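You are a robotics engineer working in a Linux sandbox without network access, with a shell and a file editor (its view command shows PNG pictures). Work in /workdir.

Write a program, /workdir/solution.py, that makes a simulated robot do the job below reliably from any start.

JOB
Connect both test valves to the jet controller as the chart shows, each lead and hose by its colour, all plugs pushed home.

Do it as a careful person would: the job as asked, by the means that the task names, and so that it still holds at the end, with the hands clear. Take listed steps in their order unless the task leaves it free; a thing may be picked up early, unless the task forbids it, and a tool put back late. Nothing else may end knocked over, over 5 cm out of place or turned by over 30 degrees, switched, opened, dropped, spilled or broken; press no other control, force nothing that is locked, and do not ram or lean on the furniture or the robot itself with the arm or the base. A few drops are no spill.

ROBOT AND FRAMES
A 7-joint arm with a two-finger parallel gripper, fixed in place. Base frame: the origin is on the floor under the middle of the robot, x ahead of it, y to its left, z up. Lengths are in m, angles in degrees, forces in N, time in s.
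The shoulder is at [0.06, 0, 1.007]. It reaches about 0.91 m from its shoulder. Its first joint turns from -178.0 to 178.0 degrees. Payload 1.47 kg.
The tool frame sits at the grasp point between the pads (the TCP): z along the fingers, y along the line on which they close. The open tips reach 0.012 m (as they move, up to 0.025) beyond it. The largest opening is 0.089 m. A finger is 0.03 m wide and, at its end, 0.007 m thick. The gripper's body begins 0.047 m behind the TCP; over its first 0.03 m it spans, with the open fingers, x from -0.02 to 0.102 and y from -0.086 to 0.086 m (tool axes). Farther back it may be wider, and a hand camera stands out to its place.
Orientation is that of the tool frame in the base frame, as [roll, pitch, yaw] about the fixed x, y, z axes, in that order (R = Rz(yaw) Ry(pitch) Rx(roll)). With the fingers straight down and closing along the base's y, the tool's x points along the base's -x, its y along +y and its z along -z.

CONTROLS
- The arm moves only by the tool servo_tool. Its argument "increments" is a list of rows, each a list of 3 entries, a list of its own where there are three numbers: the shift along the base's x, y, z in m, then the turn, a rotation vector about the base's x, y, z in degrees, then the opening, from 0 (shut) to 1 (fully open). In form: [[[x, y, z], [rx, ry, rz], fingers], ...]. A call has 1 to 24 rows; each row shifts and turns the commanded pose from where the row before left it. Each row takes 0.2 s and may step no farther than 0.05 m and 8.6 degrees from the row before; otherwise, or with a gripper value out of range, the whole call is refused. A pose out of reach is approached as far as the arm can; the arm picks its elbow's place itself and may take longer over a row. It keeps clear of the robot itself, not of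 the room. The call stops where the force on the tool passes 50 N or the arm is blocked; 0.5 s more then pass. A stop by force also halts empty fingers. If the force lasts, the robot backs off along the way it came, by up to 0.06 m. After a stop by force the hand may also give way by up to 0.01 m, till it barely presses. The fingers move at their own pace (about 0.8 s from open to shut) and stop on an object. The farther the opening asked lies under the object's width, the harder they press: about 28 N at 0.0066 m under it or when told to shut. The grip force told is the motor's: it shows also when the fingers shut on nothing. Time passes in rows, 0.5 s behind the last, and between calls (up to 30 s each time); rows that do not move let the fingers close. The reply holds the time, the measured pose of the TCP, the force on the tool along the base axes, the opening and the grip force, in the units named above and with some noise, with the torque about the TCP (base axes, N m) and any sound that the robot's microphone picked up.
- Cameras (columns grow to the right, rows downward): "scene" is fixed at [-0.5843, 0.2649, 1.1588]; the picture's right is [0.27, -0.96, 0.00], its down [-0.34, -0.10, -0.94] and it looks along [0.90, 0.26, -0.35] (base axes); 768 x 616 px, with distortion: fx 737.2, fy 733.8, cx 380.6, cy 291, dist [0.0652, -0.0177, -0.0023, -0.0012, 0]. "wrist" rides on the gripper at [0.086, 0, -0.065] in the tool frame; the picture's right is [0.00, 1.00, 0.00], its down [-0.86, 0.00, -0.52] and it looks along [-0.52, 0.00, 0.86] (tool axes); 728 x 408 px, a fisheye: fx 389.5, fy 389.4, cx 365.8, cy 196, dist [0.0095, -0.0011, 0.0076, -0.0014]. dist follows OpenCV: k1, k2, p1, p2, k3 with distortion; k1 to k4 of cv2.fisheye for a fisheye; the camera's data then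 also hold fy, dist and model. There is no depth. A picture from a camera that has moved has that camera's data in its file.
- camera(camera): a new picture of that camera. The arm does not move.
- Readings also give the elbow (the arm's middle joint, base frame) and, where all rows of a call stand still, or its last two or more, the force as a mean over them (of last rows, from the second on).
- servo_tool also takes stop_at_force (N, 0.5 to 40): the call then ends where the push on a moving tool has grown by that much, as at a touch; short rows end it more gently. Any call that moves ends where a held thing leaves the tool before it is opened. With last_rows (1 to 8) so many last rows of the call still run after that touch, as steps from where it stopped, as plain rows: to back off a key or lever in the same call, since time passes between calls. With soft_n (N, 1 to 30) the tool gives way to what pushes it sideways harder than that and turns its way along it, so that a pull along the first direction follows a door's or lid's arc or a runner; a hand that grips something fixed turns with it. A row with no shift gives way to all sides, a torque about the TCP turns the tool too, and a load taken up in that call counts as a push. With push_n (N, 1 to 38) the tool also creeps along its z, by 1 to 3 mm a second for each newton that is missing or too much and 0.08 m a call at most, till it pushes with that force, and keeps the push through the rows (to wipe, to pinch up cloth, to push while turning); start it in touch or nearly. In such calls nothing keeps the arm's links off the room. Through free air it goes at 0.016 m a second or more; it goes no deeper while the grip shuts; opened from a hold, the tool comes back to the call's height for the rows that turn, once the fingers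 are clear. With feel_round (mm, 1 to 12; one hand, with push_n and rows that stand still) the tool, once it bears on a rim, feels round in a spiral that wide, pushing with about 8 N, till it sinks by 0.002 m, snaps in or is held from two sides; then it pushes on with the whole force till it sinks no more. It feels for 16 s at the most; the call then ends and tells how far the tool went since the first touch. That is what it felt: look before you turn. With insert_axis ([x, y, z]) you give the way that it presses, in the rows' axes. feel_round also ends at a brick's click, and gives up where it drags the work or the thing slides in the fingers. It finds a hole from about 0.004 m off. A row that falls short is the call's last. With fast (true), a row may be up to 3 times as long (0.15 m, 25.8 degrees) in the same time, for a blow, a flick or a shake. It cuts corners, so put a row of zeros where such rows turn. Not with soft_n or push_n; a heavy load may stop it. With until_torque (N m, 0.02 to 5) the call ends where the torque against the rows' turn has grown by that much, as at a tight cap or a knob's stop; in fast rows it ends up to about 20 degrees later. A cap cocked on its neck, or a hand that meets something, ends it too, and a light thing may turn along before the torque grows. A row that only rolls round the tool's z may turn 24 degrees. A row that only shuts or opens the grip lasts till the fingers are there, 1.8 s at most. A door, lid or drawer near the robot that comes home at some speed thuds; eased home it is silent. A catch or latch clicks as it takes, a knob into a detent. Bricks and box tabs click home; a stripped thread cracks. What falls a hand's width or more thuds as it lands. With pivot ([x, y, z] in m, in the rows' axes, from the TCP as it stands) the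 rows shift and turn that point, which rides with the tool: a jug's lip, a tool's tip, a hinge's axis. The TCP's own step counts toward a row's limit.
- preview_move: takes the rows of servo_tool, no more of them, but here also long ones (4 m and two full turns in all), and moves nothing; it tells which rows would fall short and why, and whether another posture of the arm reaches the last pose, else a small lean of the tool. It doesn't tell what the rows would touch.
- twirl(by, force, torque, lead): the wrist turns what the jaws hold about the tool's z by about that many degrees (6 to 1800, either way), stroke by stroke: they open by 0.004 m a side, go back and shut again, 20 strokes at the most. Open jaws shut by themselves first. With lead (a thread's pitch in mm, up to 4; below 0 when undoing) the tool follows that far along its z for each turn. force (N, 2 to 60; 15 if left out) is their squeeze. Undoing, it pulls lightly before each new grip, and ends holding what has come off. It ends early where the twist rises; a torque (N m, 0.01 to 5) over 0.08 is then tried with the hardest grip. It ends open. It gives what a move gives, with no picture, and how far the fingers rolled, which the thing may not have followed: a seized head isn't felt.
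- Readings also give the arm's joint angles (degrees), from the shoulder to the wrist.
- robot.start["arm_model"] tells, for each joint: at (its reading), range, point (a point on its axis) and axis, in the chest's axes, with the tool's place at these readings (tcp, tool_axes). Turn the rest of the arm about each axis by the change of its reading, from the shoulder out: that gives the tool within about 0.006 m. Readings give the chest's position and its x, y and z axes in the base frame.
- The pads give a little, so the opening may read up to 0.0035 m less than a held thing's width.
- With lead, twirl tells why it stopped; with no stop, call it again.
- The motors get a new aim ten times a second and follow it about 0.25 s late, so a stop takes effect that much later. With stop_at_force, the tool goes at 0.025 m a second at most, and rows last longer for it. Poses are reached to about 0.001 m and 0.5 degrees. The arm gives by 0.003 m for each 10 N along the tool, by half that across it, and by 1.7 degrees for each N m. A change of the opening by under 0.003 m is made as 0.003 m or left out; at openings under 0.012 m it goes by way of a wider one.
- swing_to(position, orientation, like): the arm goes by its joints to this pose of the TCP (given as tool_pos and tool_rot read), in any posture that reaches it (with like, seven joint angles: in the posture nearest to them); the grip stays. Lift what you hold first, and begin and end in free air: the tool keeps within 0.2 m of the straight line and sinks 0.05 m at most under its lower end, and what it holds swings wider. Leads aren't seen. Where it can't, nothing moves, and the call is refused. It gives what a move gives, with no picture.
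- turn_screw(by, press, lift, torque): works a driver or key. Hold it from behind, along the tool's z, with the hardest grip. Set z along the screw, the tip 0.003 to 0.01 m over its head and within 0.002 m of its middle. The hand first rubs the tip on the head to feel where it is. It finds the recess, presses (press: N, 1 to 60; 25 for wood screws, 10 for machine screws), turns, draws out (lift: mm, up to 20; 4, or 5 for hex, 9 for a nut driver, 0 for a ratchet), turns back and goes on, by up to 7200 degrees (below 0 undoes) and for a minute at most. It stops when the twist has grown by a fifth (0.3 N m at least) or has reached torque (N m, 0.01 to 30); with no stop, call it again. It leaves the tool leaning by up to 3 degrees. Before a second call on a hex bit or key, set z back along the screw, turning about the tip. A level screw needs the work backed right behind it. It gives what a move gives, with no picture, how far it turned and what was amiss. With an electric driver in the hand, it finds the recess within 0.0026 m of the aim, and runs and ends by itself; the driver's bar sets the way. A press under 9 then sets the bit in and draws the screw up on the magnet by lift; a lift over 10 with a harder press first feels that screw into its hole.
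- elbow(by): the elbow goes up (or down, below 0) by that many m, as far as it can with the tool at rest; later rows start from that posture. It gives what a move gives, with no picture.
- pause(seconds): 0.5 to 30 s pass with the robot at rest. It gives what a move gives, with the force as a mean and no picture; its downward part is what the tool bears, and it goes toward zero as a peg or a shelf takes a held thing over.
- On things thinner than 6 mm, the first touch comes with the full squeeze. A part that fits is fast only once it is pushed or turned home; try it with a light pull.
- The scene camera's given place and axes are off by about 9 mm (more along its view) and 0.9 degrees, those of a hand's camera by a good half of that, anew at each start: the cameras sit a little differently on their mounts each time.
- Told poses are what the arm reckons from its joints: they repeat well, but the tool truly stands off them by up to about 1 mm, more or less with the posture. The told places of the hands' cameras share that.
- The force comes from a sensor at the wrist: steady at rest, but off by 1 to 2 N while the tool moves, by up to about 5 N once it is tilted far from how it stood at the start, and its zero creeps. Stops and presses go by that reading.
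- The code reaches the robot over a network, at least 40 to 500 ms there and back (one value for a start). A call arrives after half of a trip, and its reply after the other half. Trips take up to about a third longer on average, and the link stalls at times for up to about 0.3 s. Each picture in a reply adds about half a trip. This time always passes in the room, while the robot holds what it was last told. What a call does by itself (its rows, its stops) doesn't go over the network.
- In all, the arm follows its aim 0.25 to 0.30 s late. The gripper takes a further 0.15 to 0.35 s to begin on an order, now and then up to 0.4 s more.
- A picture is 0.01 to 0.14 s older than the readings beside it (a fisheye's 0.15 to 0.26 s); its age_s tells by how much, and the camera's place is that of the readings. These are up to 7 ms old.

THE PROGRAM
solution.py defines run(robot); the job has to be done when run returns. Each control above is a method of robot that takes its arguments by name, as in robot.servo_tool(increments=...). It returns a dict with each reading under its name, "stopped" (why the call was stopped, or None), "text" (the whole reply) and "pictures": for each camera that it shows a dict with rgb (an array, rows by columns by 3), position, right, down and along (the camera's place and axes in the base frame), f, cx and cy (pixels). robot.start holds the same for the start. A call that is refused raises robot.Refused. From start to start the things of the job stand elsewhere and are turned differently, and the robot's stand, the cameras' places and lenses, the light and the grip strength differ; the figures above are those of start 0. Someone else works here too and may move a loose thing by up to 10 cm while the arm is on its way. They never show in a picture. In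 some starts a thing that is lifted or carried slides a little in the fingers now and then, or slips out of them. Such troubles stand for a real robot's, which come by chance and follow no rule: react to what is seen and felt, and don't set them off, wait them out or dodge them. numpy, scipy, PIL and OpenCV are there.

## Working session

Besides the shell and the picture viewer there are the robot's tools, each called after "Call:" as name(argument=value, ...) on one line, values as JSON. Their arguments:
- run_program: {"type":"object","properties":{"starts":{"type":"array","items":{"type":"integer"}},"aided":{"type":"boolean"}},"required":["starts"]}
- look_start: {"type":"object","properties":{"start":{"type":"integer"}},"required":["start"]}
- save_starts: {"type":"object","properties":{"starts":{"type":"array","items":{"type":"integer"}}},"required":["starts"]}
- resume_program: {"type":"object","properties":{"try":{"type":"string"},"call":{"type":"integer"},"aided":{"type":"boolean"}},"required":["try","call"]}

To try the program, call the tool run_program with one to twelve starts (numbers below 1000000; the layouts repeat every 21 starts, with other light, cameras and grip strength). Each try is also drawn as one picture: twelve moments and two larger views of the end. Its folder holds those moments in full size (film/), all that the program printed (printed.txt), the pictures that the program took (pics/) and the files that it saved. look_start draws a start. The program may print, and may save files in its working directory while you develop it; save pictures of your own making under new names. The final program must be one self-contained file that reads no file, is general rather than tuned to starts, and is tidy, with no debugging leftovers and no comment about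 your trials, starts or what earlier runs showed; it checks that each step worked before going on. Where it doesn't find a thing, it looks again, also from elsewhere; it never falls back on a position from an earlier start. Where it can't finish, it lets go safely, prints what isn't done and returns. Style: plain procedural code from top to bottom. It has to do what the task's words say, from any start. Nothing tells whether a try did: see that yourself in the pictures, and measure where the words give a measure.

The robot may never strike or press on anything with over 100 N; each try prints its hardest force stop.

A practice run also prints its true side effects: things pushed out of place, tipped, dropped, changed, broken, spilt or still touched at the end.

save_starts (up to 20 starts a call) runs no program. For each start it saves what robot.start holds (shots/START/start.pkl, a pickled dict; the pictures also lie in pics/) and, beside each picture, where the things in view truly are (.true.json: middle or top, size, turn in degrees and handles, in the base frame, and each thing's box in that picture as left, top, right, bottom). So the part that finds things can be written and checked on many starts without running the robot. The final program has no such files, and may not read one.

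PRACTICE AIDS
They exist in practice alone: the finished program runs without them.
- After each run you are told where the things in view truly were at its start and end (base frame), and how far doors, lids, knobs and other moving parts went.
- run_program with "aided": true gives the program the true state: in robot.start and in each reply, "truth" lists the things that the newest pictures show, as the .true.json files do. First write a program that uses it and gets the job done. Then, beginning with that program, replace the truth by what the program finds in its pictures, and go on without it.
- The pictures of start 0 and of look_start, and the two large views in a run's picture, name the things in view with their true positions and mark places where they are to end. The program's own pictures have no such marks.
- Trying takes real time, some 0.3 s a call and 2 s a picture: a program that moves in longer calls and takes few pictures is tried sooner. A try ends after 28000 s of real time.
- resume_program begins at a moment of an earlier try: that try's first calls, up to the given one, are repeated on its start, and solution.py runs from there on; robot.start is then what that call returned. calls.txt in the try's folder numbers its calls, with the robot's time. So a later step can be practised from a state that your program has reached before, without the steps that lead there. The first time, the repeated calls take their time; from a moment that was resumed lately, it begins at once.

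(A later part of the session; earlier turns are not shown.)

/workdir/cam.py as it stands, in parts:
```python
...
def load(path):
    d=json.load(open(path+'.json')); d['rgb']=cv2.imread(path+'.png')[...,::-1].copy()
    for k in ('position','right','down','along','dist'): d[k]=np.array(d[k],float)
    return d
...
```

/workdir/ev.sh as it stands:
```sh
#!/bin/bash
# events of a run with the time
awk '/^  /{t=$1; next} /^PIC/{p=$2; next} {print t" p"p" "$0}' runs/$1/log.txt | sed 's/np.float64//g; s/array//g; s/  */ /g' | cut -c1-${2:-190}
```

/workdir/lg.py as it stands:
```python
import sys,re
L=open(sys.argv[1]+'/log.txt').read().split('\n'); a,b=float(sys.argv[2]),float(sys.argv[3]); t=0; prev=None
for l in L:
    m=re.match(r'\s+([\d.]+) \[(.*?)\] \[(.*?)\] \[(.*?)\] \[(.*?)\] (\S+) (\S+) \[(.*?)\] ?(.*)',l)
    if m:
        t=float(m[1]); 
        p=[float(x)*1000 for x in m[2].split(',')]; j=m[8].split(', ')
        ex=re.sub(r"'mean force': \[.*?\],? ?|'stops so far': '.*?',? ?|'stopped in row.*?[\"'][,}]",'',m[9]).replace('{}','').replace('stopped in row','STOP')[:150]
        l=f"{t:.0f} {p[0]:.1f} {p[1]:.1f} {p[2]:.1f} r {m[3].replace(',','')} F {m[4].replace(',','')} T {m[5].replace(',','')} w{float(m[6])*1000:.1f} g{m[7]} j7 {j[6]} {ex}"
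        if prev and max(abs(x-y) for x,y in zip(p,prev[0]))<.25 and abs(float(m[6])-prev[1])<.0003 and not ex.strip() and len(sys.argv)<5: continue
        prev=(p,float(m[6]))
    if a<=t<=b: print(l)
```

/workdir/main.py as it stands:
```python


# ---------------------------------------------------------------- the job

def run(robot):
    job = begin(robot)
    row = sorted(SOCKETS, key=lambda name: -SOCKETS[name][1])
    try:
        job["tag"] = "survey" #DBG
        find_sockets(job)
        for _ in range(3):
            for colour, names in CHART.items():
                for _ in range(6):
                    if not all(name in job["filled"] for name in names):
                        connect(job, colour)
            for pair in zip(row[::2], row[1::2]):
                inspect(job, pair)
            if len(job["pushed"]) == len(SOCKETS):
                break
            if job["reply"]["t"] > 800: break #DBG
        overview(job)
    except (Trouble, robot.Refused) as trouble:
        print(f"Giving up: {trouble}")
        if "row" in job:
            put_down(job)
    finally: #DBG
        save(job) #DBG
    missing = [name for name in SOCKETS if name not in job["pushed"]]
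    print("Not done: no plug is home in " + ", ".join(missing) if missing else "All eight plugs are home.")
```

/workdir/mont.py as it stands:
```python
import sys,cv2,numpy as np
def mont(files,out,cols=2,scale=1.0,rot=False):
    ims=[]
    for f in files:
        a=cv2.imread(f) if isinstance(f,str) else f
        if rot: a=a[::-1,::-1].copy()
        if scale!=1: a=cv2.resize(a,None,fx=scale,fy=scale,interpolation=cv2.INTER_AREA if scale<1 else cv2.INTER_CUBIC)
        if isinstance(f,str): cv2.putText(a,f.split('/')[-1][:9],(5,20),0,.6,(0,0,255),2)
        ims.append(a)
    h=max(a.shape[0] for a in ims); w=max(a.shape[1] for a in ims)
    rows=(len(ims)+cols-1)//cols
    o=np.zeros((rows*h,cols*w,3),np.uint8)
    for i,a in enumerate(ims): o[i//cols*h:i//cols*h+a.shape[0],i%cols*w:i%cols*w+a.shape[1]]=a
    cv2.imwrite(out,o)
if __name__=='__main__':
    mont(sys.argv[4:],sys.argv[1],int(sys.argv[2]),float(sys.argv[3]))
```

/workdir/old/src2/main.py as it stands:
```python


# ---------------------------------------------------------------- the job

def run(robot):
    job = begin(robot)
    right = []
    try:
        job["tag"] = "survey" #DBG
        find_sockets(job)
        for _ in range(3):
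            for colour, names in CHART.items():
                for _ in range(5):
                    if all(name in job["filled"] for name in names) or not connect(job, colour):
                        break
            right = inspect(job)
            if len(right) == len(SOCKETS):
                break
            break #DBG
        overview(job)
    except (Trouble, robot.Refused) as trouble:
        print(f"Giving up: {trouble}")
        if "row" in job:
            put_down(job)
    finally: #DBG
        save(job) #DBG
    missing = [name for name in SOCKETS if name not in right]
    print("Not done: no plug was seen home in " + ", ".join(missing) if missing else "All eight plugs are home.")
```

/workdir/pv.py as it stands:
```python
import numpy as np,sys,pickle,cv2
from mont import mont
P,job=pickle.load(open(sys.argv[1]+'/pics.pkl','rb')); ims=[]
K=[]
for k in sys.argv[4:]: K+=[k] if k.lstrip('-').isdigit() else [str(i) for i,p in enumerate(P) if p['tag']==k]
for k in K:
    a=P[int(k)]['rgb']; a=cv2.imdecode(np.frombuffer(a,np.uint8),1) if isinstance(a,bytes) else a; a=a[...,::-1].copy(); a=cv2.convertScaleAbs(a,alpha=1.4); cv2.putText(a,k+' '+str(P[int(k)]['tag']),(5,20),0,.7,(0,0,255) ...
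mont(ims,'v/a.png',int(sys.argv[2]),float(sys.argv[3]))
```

```bash
cd /workdir; ./ev.sh 016_start7 150 | grep -v -E "pressed|in hand|gap |touch|held|plan \(|SWING" | head -42; python3 pv.py runs/016_start7 3 .7 $(python3 -c "
import pickle
P,_=pickle.load(open('runs/016_start7/pics.pkl','rb')); print(*[i for i,p in enumerate(P) if p['tag']=='over'][:12])")
```

```text
28.6 p7 adjust [-3.7 -3.9 11.2] [ 0.02 -0.17 -0.39] 90.03 [0.1503 0.6343 0.7841 0.1504 0.6345 0.784 0.1503 0.6347 0.7839] rms 0.43 [4, 3, 7, 3, 7, 4, 
31.2 p7 CONNECT green VALVE B AIR
34.0 p8 FOUND green [(0.85, [-0.138, -0.09, 0.007], 183), (0.84, [0.309, -0.056, 0.007], 4)]
40.2 p10 measured green 0.97 [0.0124, 0.5449, 0.7471, 183.5, 1.0] ('err(al,ac,z)', [-0.3, 0.4, -0.1], 'yaw', -1.5, 'tilt', 90, 1.0)
46.0 p10 grasp [184. 0. 0.] depth 5.7
49.6 p10 LAY [-0.123 -0.12 0. ] [105.03118729 45. 0. ]
92.2 p11 felt 7.6
103.1 p11 HOME VALVE B AIR snap 4.1 [ -3. -39. 4.]
108.1 p11 CONNECT green AIR 2
112.5 p12 FOUND green [(0.85, [-0.117, -0.173, 0.007], 184)]
118.6 p14 measured green 0.98 [0.0332, 0.4622, 0.7473, 183.75, 3.75] ('err(al,ac,z)', [-0.2, 0.0, -0.5], 'yaw', -0.2, 'tilt', 90, 3.8)
123.9 p14 grasp [184. 0. 0.] depth 2.7
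146.9 p15 HOME AIR 2 snap 4.2 [ -3. -39. 7.]
151.9 p15 CONNECT black VALVE B TRIG
154.4 p16 FOUND black [(0.83, [0.353, -0.136, 0.007], -2), (0.83, [-0.132, -0.147, 0.007], 181), (0.38, [-0.574, -0.144, 0.007], 365)]
160.5 p18 measured black 0.83 [0.018, 0.4889, 0.7469, 180.75, 7.25] ('err(al,ac,z)', [0.0, -0.0, -1.6], 'yaw', -2.2, 'tilt', 90, 7.2)
165.9 p18 grasp [181. 0. 0.] depth 5.7
174.0 p18 LAY [-0.202 -0.13 0. ] [120.03118729 45. 0. ]
208.0 p19 HOME VALVE B TRIG snap 4.0 [ -5. -37. 5.]
213.2 p19 CONNECT black TRIG 2
217.3 p20 FOUND black [(0.38, [-0.574, -0.14, 0.007], 364)]
220.0 p21 FOUND black [(0.6, [-0.602, 0.135, 0.007], 262), (0.57, [-0.579, -0.166, 0.007], -10)]
249.0 p24 FOUND black []
257.4 p26 PINCH black (([ 0.29646147, 0.41857434, 0.74303018, 267.02493857,
266.6 p26 SNAG [ 6.3 27.7 -16.7]
266.6 p26 TROUBLE the cable is caught
278.1 p26 CONNECT black TRIG 2
283.5 p27 FOUND black [(0.35, [-0.573, -0.146, 0.007], 9)]
286.6 p28 FOUND black [(0.64, [-0.576, 0.133, 0.007], 324), (0.59, [-0.58, -0.166, 0.007], -11)]
286.6 p28 TROUBLE a place to look from is out of reach
295.6 p30 PINCH black (([ 0.33037655, 0.57459283, 0.74303018, 90. , 0. ]), (([0.33037655, 0.57348085, 0.76502717]), ([90., 6., 0.]), 0.022))
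306.7 p30 TROUBLE it slipped out of the fingers
310.3 p30 CONNECT black TRIG 2
312.9 p31 FOUND black [(0.36, [-0.574, -0.143, 0.007], 368)]
316.0 p32 FOUND black [(0.63, [-0.603, 0.13, 0.007], 262), (0.6, [-0.579, -0.166, 0.007], -11)]
323.2 p32 TROUBLE a place is out of reach
338.1 p34 PINCH black (([ 0.30046256, 0.41657652, 0.74303018, 87.39924153, 0. ]), (([0.30046256, 0.41657652, 0.7635938 ]), ([87.39924153, 0. , 0. ]), 
356.9 p34 SNAG [ 2.1 8. -4.2]
356.9 p34 TROUBLE the cable is caught
367.3 p34 CONNECT black TRIG 2
371.3 p35 FOUND black [(0.4, [-0.574, -0.131, 0.007], 368)]
374.1 p36 FOUND black [(0.6, [-0.604, 0.136, 0.007], 260), (0.58, [-0.58, -0.165, 0.007], -10)]
```

View /workdir/v/a.png

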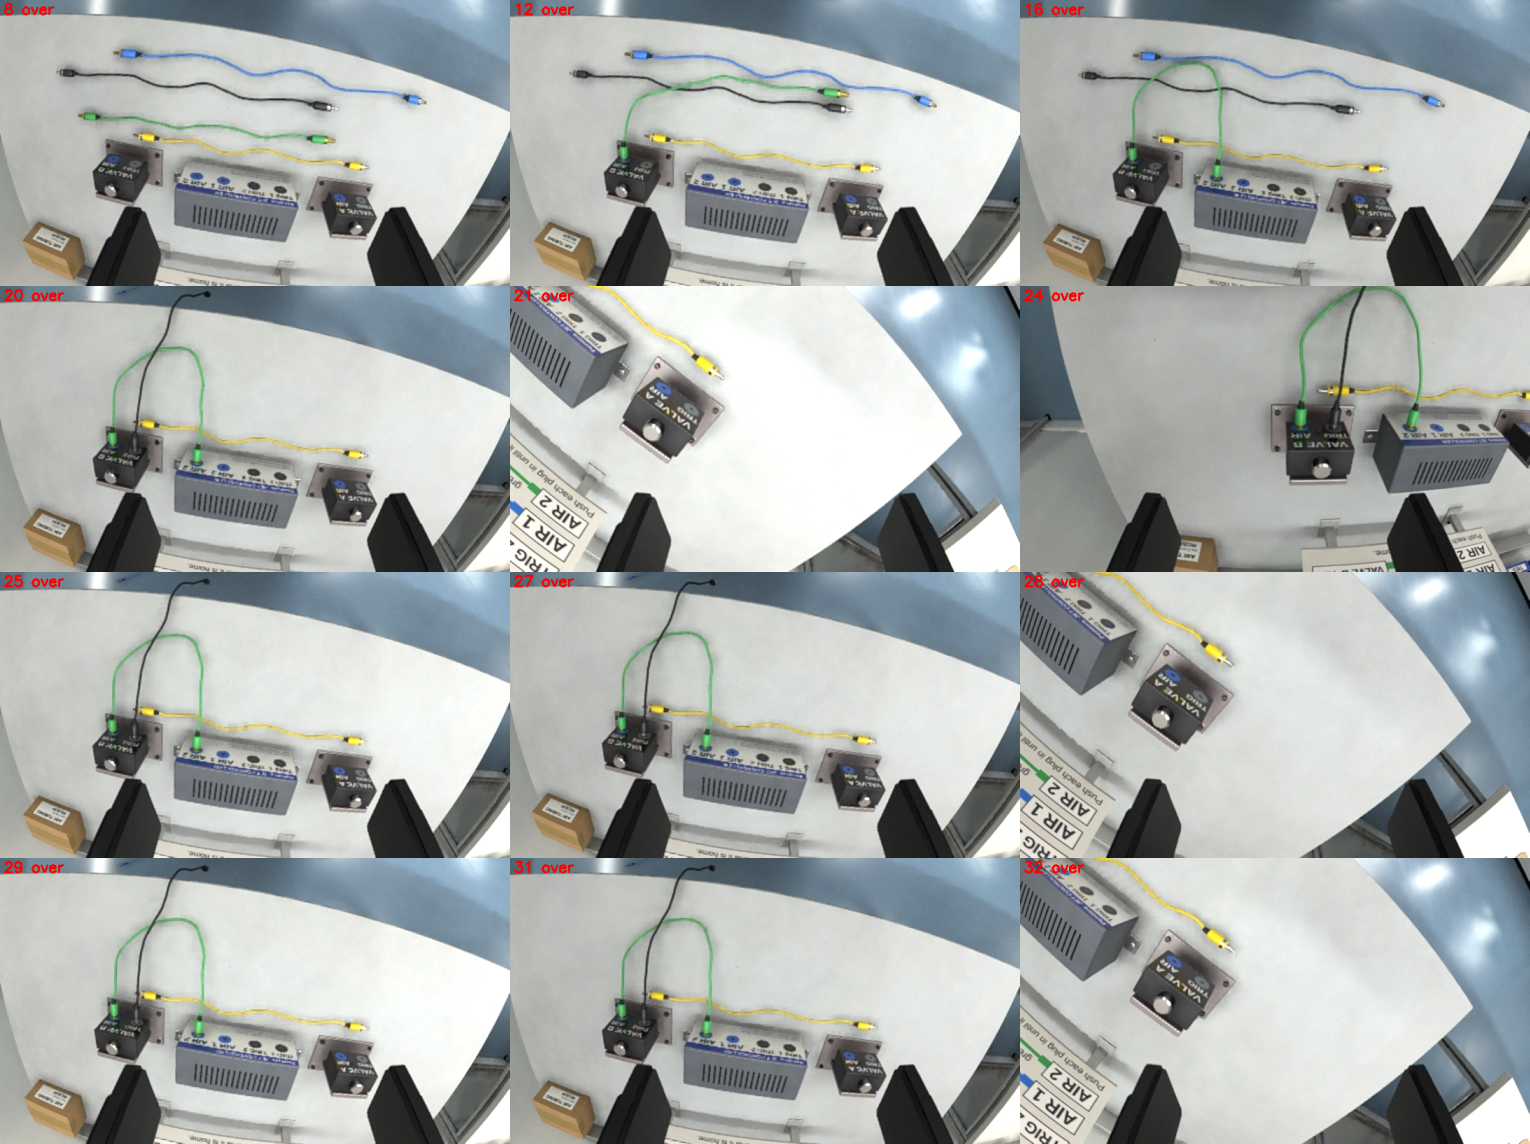

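```bash
cd /workdir && ls runs/016_start7/film; python3 lg.py runs/016_start7 166 198 | cut -c1-130; python3 - <<'EOF'
import glob,cv2
from mont import mont
F=sorted(glob.glob('runs/016_start7/pics/*_scene.png'))[1:4]+sorted(glob.glob('runs/016_start7/film/*.png'))[1:4]
print(F); mont([cv2.convertScaleAbs(cv2.resize(cv2.imread(f),(768,616)),alpha=1.2) for f in F],'v/a.png',3,.7)
EOF
```

```text
00_0s.png
01_46s.png
02_125s.png
03_197s.png
04_302s.png
05_425s.png
06_598s.png
07_655s.png
08_786s.png
09_917s.png
10_1046s.png
11_1110s.png
168 38.8 489.1 764.9 r -180.0 0.0 0.7 F 0.1 -0.2 0.3 T 0.02 0.01 0.0 w13.6 g27.9 j7 102.9  
held [-0.0209  0.0189  0.    ]
169 38.5 488.6 826.7 r 179.9 0.1 0.8 F 0.6 -0.5 -0.2 T 0.06 0.08 0.0 w13.6 g28.0 j7 98.9  
170 39.1 489.1 889.7 r -180.0 0.0 0.7 F 0.2 -0.3 0.0 T 0.04 0.01 0.0 w13.6 g27.9 j7 95.8  
171 -30.3 489.5 888.6 r -180.0 4.6 0.5 F 0.0 0.0 0.2 T -0.01 -0.01 0.0 w13.6 g28.0 j7 99.9  
172 -98.3 489.6 889.8 r 180.0 10.2 0.3 F 0.6 0.2 0.1 T -0.01 0.06 0.0 w13.6 g27.9 j7 102.9  
173 -169.3 488.9 889.6 r -179.7 14.8 0.6 F 0.4 -0.1 0.1 T 0.02 0.02 -0.01 w13.6 g28.2 j7 107.5  
174 -236.8 489.2 888.4 r 179.8 20.2 -0.1 F 0.4 0.1 -0.2 T -0.02 0.04 0.0 w13.6 g28.1 j7 111.6  
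LAY [-0.202 -0.13   0.   ] [120.03118729  45.           0.        ]
175 -210.1 497.5 949.3 r 179.9 24.2 -10.2 F 0.3 -0.2 0.3 T 0.01 0.01 -0.02 w13.6 g27.8 j7 112.7  
176 -182.4 507.4 1008.1 r 179.9 28.2 -19.9 F 0.5 0.9 0.0 T -0.11 0.01 0.04 w13.6 g27.6 j7 114.7  
177 -154.8 516.5 1068.7 r -180.0 32.6 -30.0 F 0.3 0.1 0.1 T -0.03 0.01 0.01 w13.6 g27.9 j7 118.7  
178 -128.6 525.0 1129.1 r -179.9 36.6 -39.8 F 0.4 -0.1 0.0 T 0.0 0.02 0.0 w13.6 g28.0 j7 125.5  
180 -100.6 535.2 1189.3 r 179.9 40.8 -50.1 F 0.0 0.3 0.3 T -0.04 -0.03 0.0 w13.6 g27.4 j7 133.9  
181 -74.9 542.1 1249.3 r -179.7 45.2 -60.1 F 0.2 -0.1 -0.2 T 0.0 0.01 -0.01 w13.6 g27.3 j7 143.7  
186 -74.6 544.6 1183.6 r -179.8 45.2 -59.6 F 0.0 0.0 0.1 T -0.04 -0.02 -0.02 w13.6 g27.9 j7 137.3  
188 26.2 551.5 1107.2 r 179.6 33.5 -67.8 F -0.4 -0.3 -0.3 T 0.01 -0.04 -0.04 w13.6 g27.6 j7 141.5  {'heard': 'thud'}
190 130.3 556.7 1030.9 r -179.8 22.4 -74.8 F 0.1 -0.2 -0.3 T 0.01 0.02 -0.01 w13.6 g28.1 j7 148.5  
191 231.1 563.9 954.2 r -179.8 11.5 -82.6 F 0.2 -0.3 -0.3 T 0.01 0.02 0.0 w13.6 g28.0 j7 156.6  
193 333.5 569.9 877.1 r 179.8 -0.3 -90.1 F -0.1 -0.2 -0.3 T 0.0 0.0 0.0 w13.6 g27.7 j7 160.3  
194 333.2 587.9 802.9 r 179.9 0.0 -89.6 F 0.2 -0.8 -0.5 T 0.08 0.04 -0.01 w13.6 g27.7 j7 161.1  
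PIC 19 hand
in hand -0.0 [-20.9  18.9   0. ] ([-21.1, 0.1, 17.9], 90)
195 333.5 595.8 804.3 r 180.0 0.0 -90.1 F -0.3 0.0 0.0 T -0.05 -0.05 0.0 w13.6 g28.3 j7 161.7  
196 333.3 595.7 801.4 r 179.9 0.0 -90.1 F 0.1 -0.3 -0.1 T 0.0 0.03 -0.01 w13.6 g28.3 j7 161.7  
197 333.7 596.2 803.3 r 179.9 0.0 -90.1 F 0.0 -0.6 0.0 T 0.04 0.01 -0.01 w13.6 g27.6 j7 161.6  
['runs/016_start7/pics/048_scene.png', 'runs/016_start7/pics/137_scene.png', 'runs/016_start7/pics/189_scene.png', 'runs/016_start7/film/01_46s.png', 'runs/016_start7/film/02_125s.png', 'runs/016_start7/film/03_197s.png']
```

View /workdir/v/a.png

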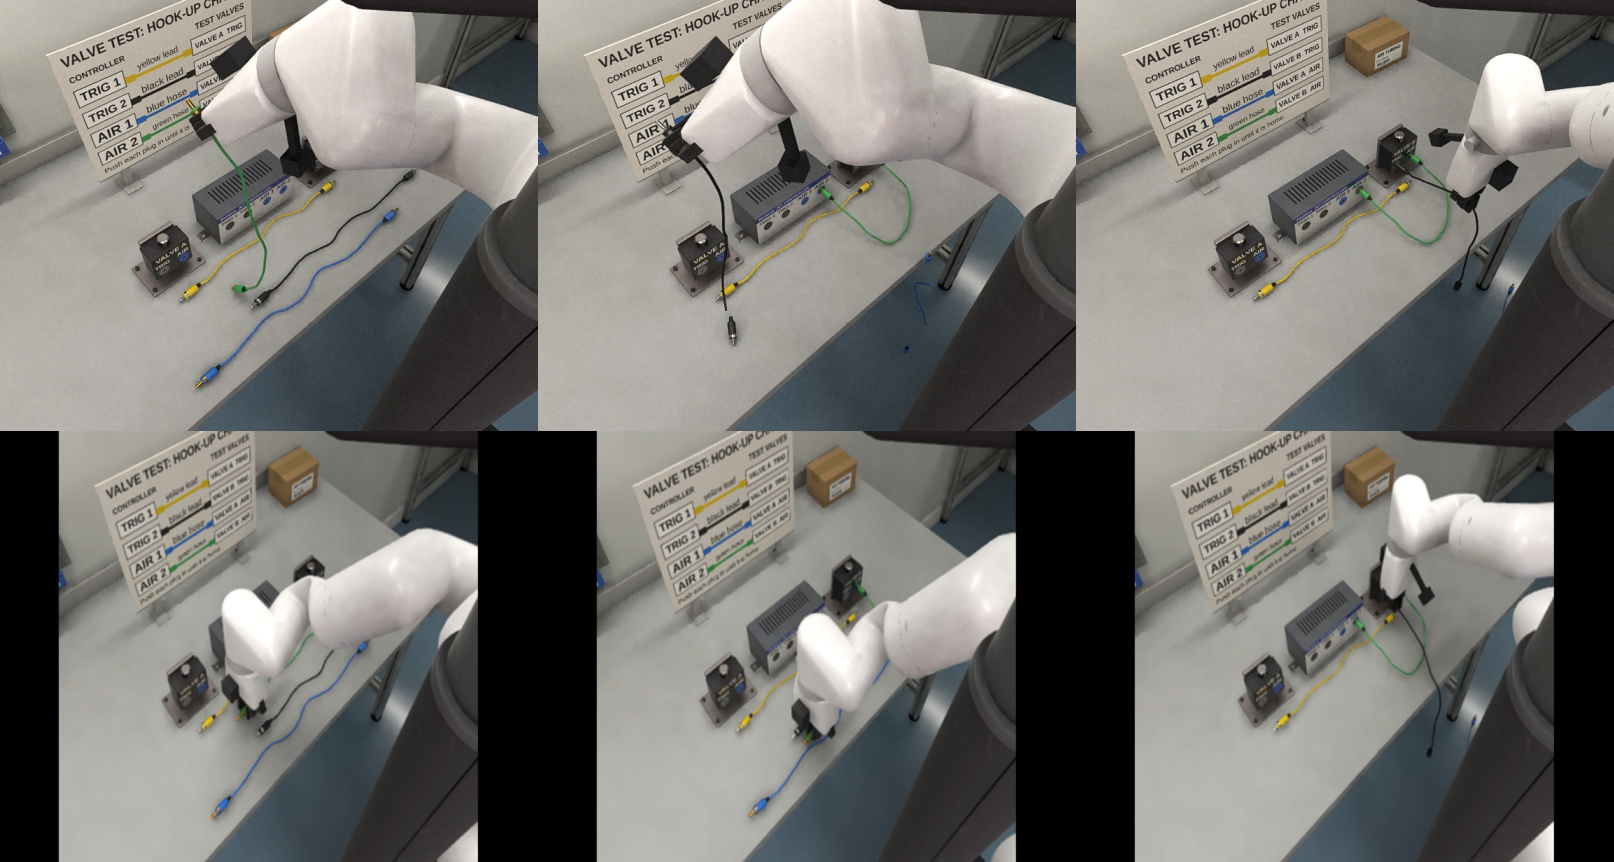

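```bash
cd /workdir && for r in 3 7 8 12; do echo == $r; ./ev.sh 016_start$r 120 | awk '/LAY/{l=$0; w=1; next} /FOUND/&&w{print l" -> "$0; w=0}' | sed 's/p[0-9]* //g' | cut -c1-150; done; ./ev.sh 016_start3 130 | grep -v -E "pressed|in hand|gap |touch|held|plan \(|SWING" | sed -n 14,44p;  python3 pv.py runs/016_start3 4 .55 $(python3 -c "
import pickle
P,_=pickle.load(open('runs/016_start3/pics.pkl','rb')); print(*[i for i,p in enumerate(P) if p['tag'] in ('over','close')][6:30])")
```

```text
== 3
54.4 LAY [-0.123 -0.1 0. ] [90.02199086 45. 0. ] -> 96.6 FOUND green [(0.87, [-0.122, -0.167, 0.007], 179)]
165.2 LAY [-0.202 -0.13 0. ] [105.02199086 45. 0. ] -> 204.5 FOUND black [(0.75, [-0.196, -0.03, 0.007], 160), (0.47, [0.612, 0.006, 0.007], 60), (0.3
374.4 LAY [-0.387 -0.13 0. ] [135.02199086 45. 0. ] -> 415.2 FOUND yellow [(0.68, [-0.371, -0.021, 0.007], 146)]
478.1 LAY [-0.394 -0.13 0. ] [135.02199086 45. 0. ] -> 524.1 FOUND blue [(0.78, [-0.396, -0.069, 0.007], 160)]
== 7
49.6 LAY [-0.123 -0.12 0. ] [105.03118729 45. 0. ] -> 112.5 FOUND green [(0.85, [-0.117, -0.173, 0.007], 184)]
174.0 LAY [-0.202 -0.13 0. ] [120.03118729 45. 0. ] -> 217.3 FOUND black [(0.38, [-0.574, -0.14, 0.007], 364)]
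489.7 LAY [-0.387 -0.1 0. ] [165.03118729 45. 0. ] -> 529.8 FOUND yellow [(0.73, [-0.372, -0.07, 0.007], 157)]
== 8
53.8 LAY [-0.123 -0.12 0. ] [104.87273472 45. 0. ] -> 108.7 FOUND green [(0.79, [-0.121, -0.155, 0.007], 174)]
179.1 LAY [-0.202 -0.14 0. ] [104.87273472 45. 0. ] -> 221.5 FOUND black [(0.81, [-0.204, -0.108, 0.007], 165), (0.58, [-0.604, -0.051, 0.007], 100), 
290.2 LAY [-0.387 -0.08 0. ] [164.87273472 45. 0. ] -> 329.6 FOUND yellow [(0.69, [-0.37, -0.09, 0.007], 163)]
386.4 LAY [-0.394 -0.07 0. ] [164.87273472 45. 0. ] -> 428.0 FOUND blue [(0.76, [-0.395, -0.106, 0.007], 162)]
== 12
54.9 LAY [-0.123 -0.12 0. ] [104.94707852 45. 0. ] -> 120.3 FOUND green [(0.83, [-0.122, -0.117, 0.007], 171)]
187.6 LAY [-0.202 -0.13 0. ] [119.94707852 45. 0. ] -> 233.8 FOUND black [(0.78, [-0.201, -0.094, 0.007], 165), (0.66, [0.606, 0.012, 0.007], 72), (0.
342.8 LAY [-0.357 -0.05 0. ] [164.94707852 45. 0. ] -> 385.2 FOUND yellow []
455.1 LAY [-0.364 -0.04 0. ] [164.94707852 45. 0. ] -> 501.0 FOUND blue [(0.53, [-0.334, 0.029, 0.007], 98), (0.49, [-0.315, -0.037, 0.007], 293)]
143.5 p16 FOUND black [(0.82, [-0.145, -0.136, 0.007], 196), (0.8, [0.333, -0.063, 0.007], 5), (0.56, [0.61, 0.007, 0.007], 66), (
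150.6 p18 measured black 0.87 [0.1019, 0.4497, 0.7458, 196.0, 4.75] ('err(al,ac,z)', [1.8, 0.5, -2.2], 'yaw', -2.0, 'tilt', 90, 4.
156.3 p18 grasp [196. 0. 0.] depth 7.7
165.2 p18 LAY [-0.202 -0.13 0. ] [105.02199086 45. 0. ]
196.5 p19 HOME VALVE B TRIG snap 3.4 [ -5. -32. 4.]
201.8 p19 CONNECT black TRIG 2
204.5 p20 FOUND black [(0.75, [-0.196, -0.03, 0.007], 160), (0.47, [0.612, 0.006, 0.007], 60), (0.38, [0.604, -0.07, 0.007], 80), 
210.8 p22 measured black 0.86 [0.052, 0.556, 0.7461, 161.5, 1.25] ('err(al,ac,z)', [1.6, 0.3, -1.1], 'yaw', 1.5, 'tilt', 90, 1.2)
210.8 p22 plan None
219.9 p24 PINCH black (([1.11800548e-01, 5.32612207e-01, 7.45692467e-01, 1.62000000e+02,
226.7 p24 TROUBLE it slipped out of the fingers
230.5 p24 CONNECT black TRIG 2
233.6 p25 FOUND black [(0.69, [-0.196, -0.03, 0.007], 159), (0.42, [0.61, 0.008, 0.007], 66), (0.38, [0.605, -0.072, 0.007], 80), 
239.9 p27 measured black 0.88 [0.0528, 0.5568, 0.7477, 158.0, 2.0] ('err(al,ac,z)', [1.1, 0.1, 0.3], 'yaw', -2.0, 'tilt', 90, 2.0)
239.9 p27 plan None
249.1 p29 PINCH black (([1.17801316e-01, 5.30614510e-01, 7.45692467e-01, 1.61167858e+02,
256.3 p29 TROUBLE it slipped out of the fingers
260.1 p29 CONNECT black TRIG 2
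263.1 p30 FOUND black [(0.71, [-0.196, -0.03, 0.007], 160), (0.53, [0.609, 0.008, 0.007], 66), (0.41, [0.574, -0.08, 0.007], 179),
269.3 p32 measured black 0.88 [0.0526, 0.557, 0.7482, 158.0, 2.75] ('err(al,ac,z)', [1.3, 0.0, 0.6], 'yaw', -2.0, 'tilt', 90, 2.8)
269.3 p32 plan None
278.1 p34 PINCH black (([1.09800548e-01, 5.32611439e-01, 7.45692467e-01, 1.61031477e+02,
285.2 p34 TROUBLE it slipped out of the fingers
289.0 p34 CONNECT black TRIG 2
292.1 p35 FOUND black [(0.69, [-0.195, -0.03, 0.007], 159), (0.46, [0.609, 0.01, 0.007], 66), (0.39, [0.605, -0.071, 0.007], 80), 
298.4 p37 measured black 0.89 [0.0526, 0.5572, 0.7475, 157.75, 3.75] ('err(al,ac,z)', [1.5, -0.1, -0.3], 'yaw', -2.2, 'tilt', 90, 
298.4 p37 plan None
307.6 p39 PINCH black (([1.11800548e-01, 5.32612207e-01, 7.45692467e-01, 1.62000000e+02,
314.5 p39 TROUBLE it slipped out of the fingers
318.2 p39 CONNECT black TRIG 2
321.3 p40 FOUND black [(0.73, [-0.195, -0.03, 0.007], 158), (0.46, [0.613, 0.008, 0.007], 60), (0.39, [0.575, -0.093, 0.007], 193)
```

View /workdir/v/a.png

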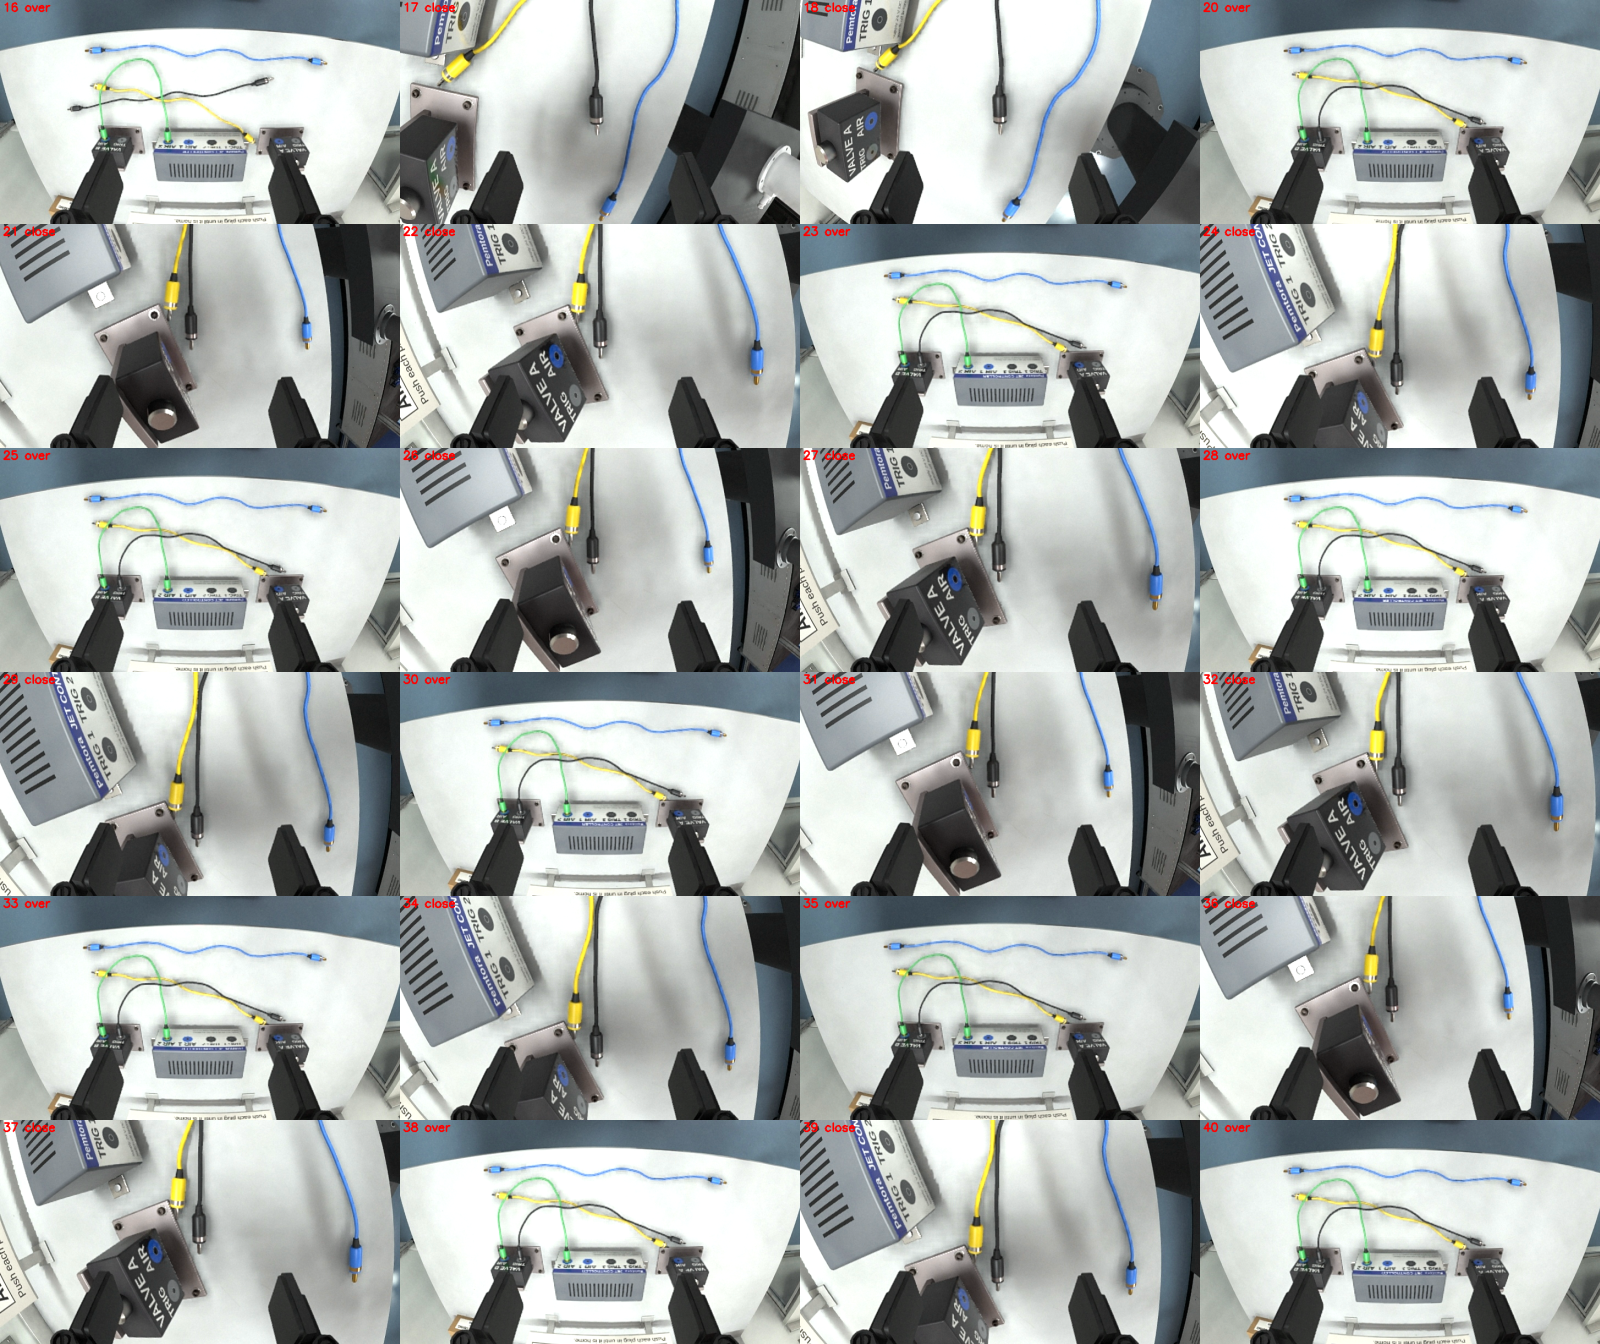

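```bash
cd /workdir; ls; wc -l src/*.py main.py; cat src/a_head.py
```

```text
__pycache__
base.py
build.sh
cam.py
dev.py
ed.py
ev.sh
kin.py
lay.py
lg.py
m1.py
m2.py
m3.py
m4.py
main.py
mock.py
mont.py
old
pics
pv.py
runs
shots
solution.py
src
start0
t1.py
t10.py
t11.py
t12.py
t13.py
t14.py
t15.py
t16.py
t17.py
t18.py
t19.py
t2.py
t20.py
t21.py
t22.py
t23.py
t24.py
t3.py
t4.py
t5.py
t6.py
t7.py
t8.py
t9.py
v
x1.py
x2.py
x3.py
x4.py
x5.py
xlib.py
  109 src/a_head.py
    4 src/a_zdbg.py
   19 src/a_zdbh.py
   55 src/b_cam.py
  115 src/c_sock.py
   69 src/d_room.py
   45 src/d_sarm.py
  170 src/e_plug.py
  172 src/m_move.py
  157 src/n_pick.py
  203 src/o_carry.py
  167 src/p_plugin.py
   29 main.py
 1314 total
"""Connects two test valves to the jet controller with four colour-coded leads and hoses."""
import itertools

import cv2
import numpy as np
from scipy import ndimage
from scipy.optimize import least_squares
from scipy.spatial.transform import Rotation

# The hook-up chart: each cable's two sockets, the left one first as seen from the front.
# The cables are connected in this order, from right to left, so that each finds free room on its left.
CHART = {
    "green": ("AIR 2", "VALVE B AIR"),
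    "black": ("TRIG 2", "VALVE B TRIG"),
    "yellow": ("VALVE A TRIG", "TRIG 1"),
    "blue": ("VALVE A AIR", "AIR 1"),
}
CABLE_LENGTHS = {"green": 0.425, "black": 0.46, "yellow": 0.39, "blue": 0.495}

# The equipment, in m: each socket's device and place along the row of sockets.
SOCKETS = {
    "VALVE A TRIG": (0, -0.227), "VALVE A AIR": (0, -0.183),
    "TRIG 1": (1, -0.072), "TRIG 2": (1, -0.026), "AIR 1": (1, 0.026), "AIR 2": (1, 0.072),
    "VALVE B TRIG": (2, 0.183), "VALVE B AIR": (2, 0.227),
}
SOCKET_HEIGHT = 0.045
DISC_RADIUS = 0.011
# Each device's blocks: from and to along the row (from its middle), inward, and above the bench.
VALVE_BLOCKS = (((-0.039, 0.039), (0.0, 0.050), (0.026, 0.093)), ((-0.012, 0.012), (0.008, 0.032), (0.09, 0.110)),
                ((-0.060, 0.060), (-0.013, 0.069), (0.0, 0.007)), ((-0.038, 0.038), (0.040, 0.052), (0.0, 0.10)))
CONTROLLER_BLOCKS = (((-0.098, 0.098), (0.0, 0.081), (0.0, 0.087)), ((-0.115, 0.115), (0.028, 0.052), (0.0, 0.006)))
CHART_BLOCK = ((-0.25, 0.25), (0.24, 0.32), (0.0, 0.37))
DEVICES = ((-0.205, VALVE_BLOCKS), (0.0, CONTROLLER_BLOCKS + (CHART_BLOCK,)), (0.205, VALVE_BLOCKS))
BENCH_DEPTH = 0.24
BENCH_HALF = 0.60
CLEAR_HEIGHT = 0.15
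HOVER = 0.115

# A plug, in m. Its place is the middle of its body's front, which meets the socket when it is home.
PLUG_RADIUS = 0.007
PLUG_BODY = 0.030
PLUG_BOOT = 0.008
PLUG_PIN = 0.014
GRIP_BACK = 0.021
SHOULDER_BACK = 0.048
GRIP_OPENING = 0.022
TIGHT_OPENING = 0.018
BAND_OFFSET = 0.001

# Weights on the logarithms of red, green and blue that set each colour off.
TONES = {"yellow": (0.5, 0.5, -1.0), "green": (-0.8, 1.0, -0.2), "blue": (-0.8, -0.2, 1.0), "black": (0.33, 0.33, 0.33)}
# A thin cable shows paler than a plug, by about this factor.
CABLE_GAIN = 2.0

# The hand, in m.
FULL_OPENING = 0.089
CAMERA_PLACE = np.array([0.0863, 0.0, -0.0649])
CAMERA_ALONG = np.array([-0.515, 0.0, 0.857])

# The arm, in m and degrees, and the mast that stands beside it on the robot's base.
SHOULDER = np.array([0.06, 0.0, 1.007])
UPPER_ARM = 0.298
FOREARM = 0.351
FOREARM_BEND = 12.8
WRIST_LENGTH = 0.247
WRIST_OFFSET = 0.076
MAST = np.array([-0.124, 0.172])

# Close views of the sockets: place along the row, swing of the heading, lean, distance.
SURVEY = ((0.205, -15, 22, 0.19), (0.205, 35, 0, 0.20), (0.03, 0, 25, 0.20), (0.0, 50, 0, 0.22),
          (-0.03, 5, 0, 0.20), (-0.205, 15, 0, 0.20), (-0.205, 50, 20, 0.19))

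# Further tilts (lean, roll) that the hand may take to reach a far place, the least first.
TILTS = sorted(itertools.product(range(-30, 61, 3), range(-48, 49, 3)), key=np.linalg.norm)

UP = np.array([0.0, 0.0, 1.0])


class Trouble(Exception):
    """A step did not work; the text says which."""


# ---------------------------------------------------------------- geometry

def unit(v):
    return v / np.linalg.norm(v, axis=-1, keepdims=True)


def turn(axis, degrees):
    return Rotation.from_rotvec(np.asarray(axis, float) * degrees, degrees=True).as_matrix()


def level(heading):
    """The level unit vector with this heading (degrees)."""
    return np.array([np.cos(np.radians(heading)), np.sin(np.radians(heading)), 0.0])


def wrap(degrees):
    return (degrees + 180.0) % 360.0 - 180.0


def hand_axes(heading, lean=0.0, roll=0.0):
    """Tool axes with the fingers down and the camera looking along the heading.

    lean swings the fingertips forward, roll swings them to the right of the heading.
    """
    ahead = level(heading)
    left = np.cross(UP, ahead)
    return turn(ahead, -roll) @ turn(left, -lean) @ np.column_stack([-ahead, left, -UP])
```

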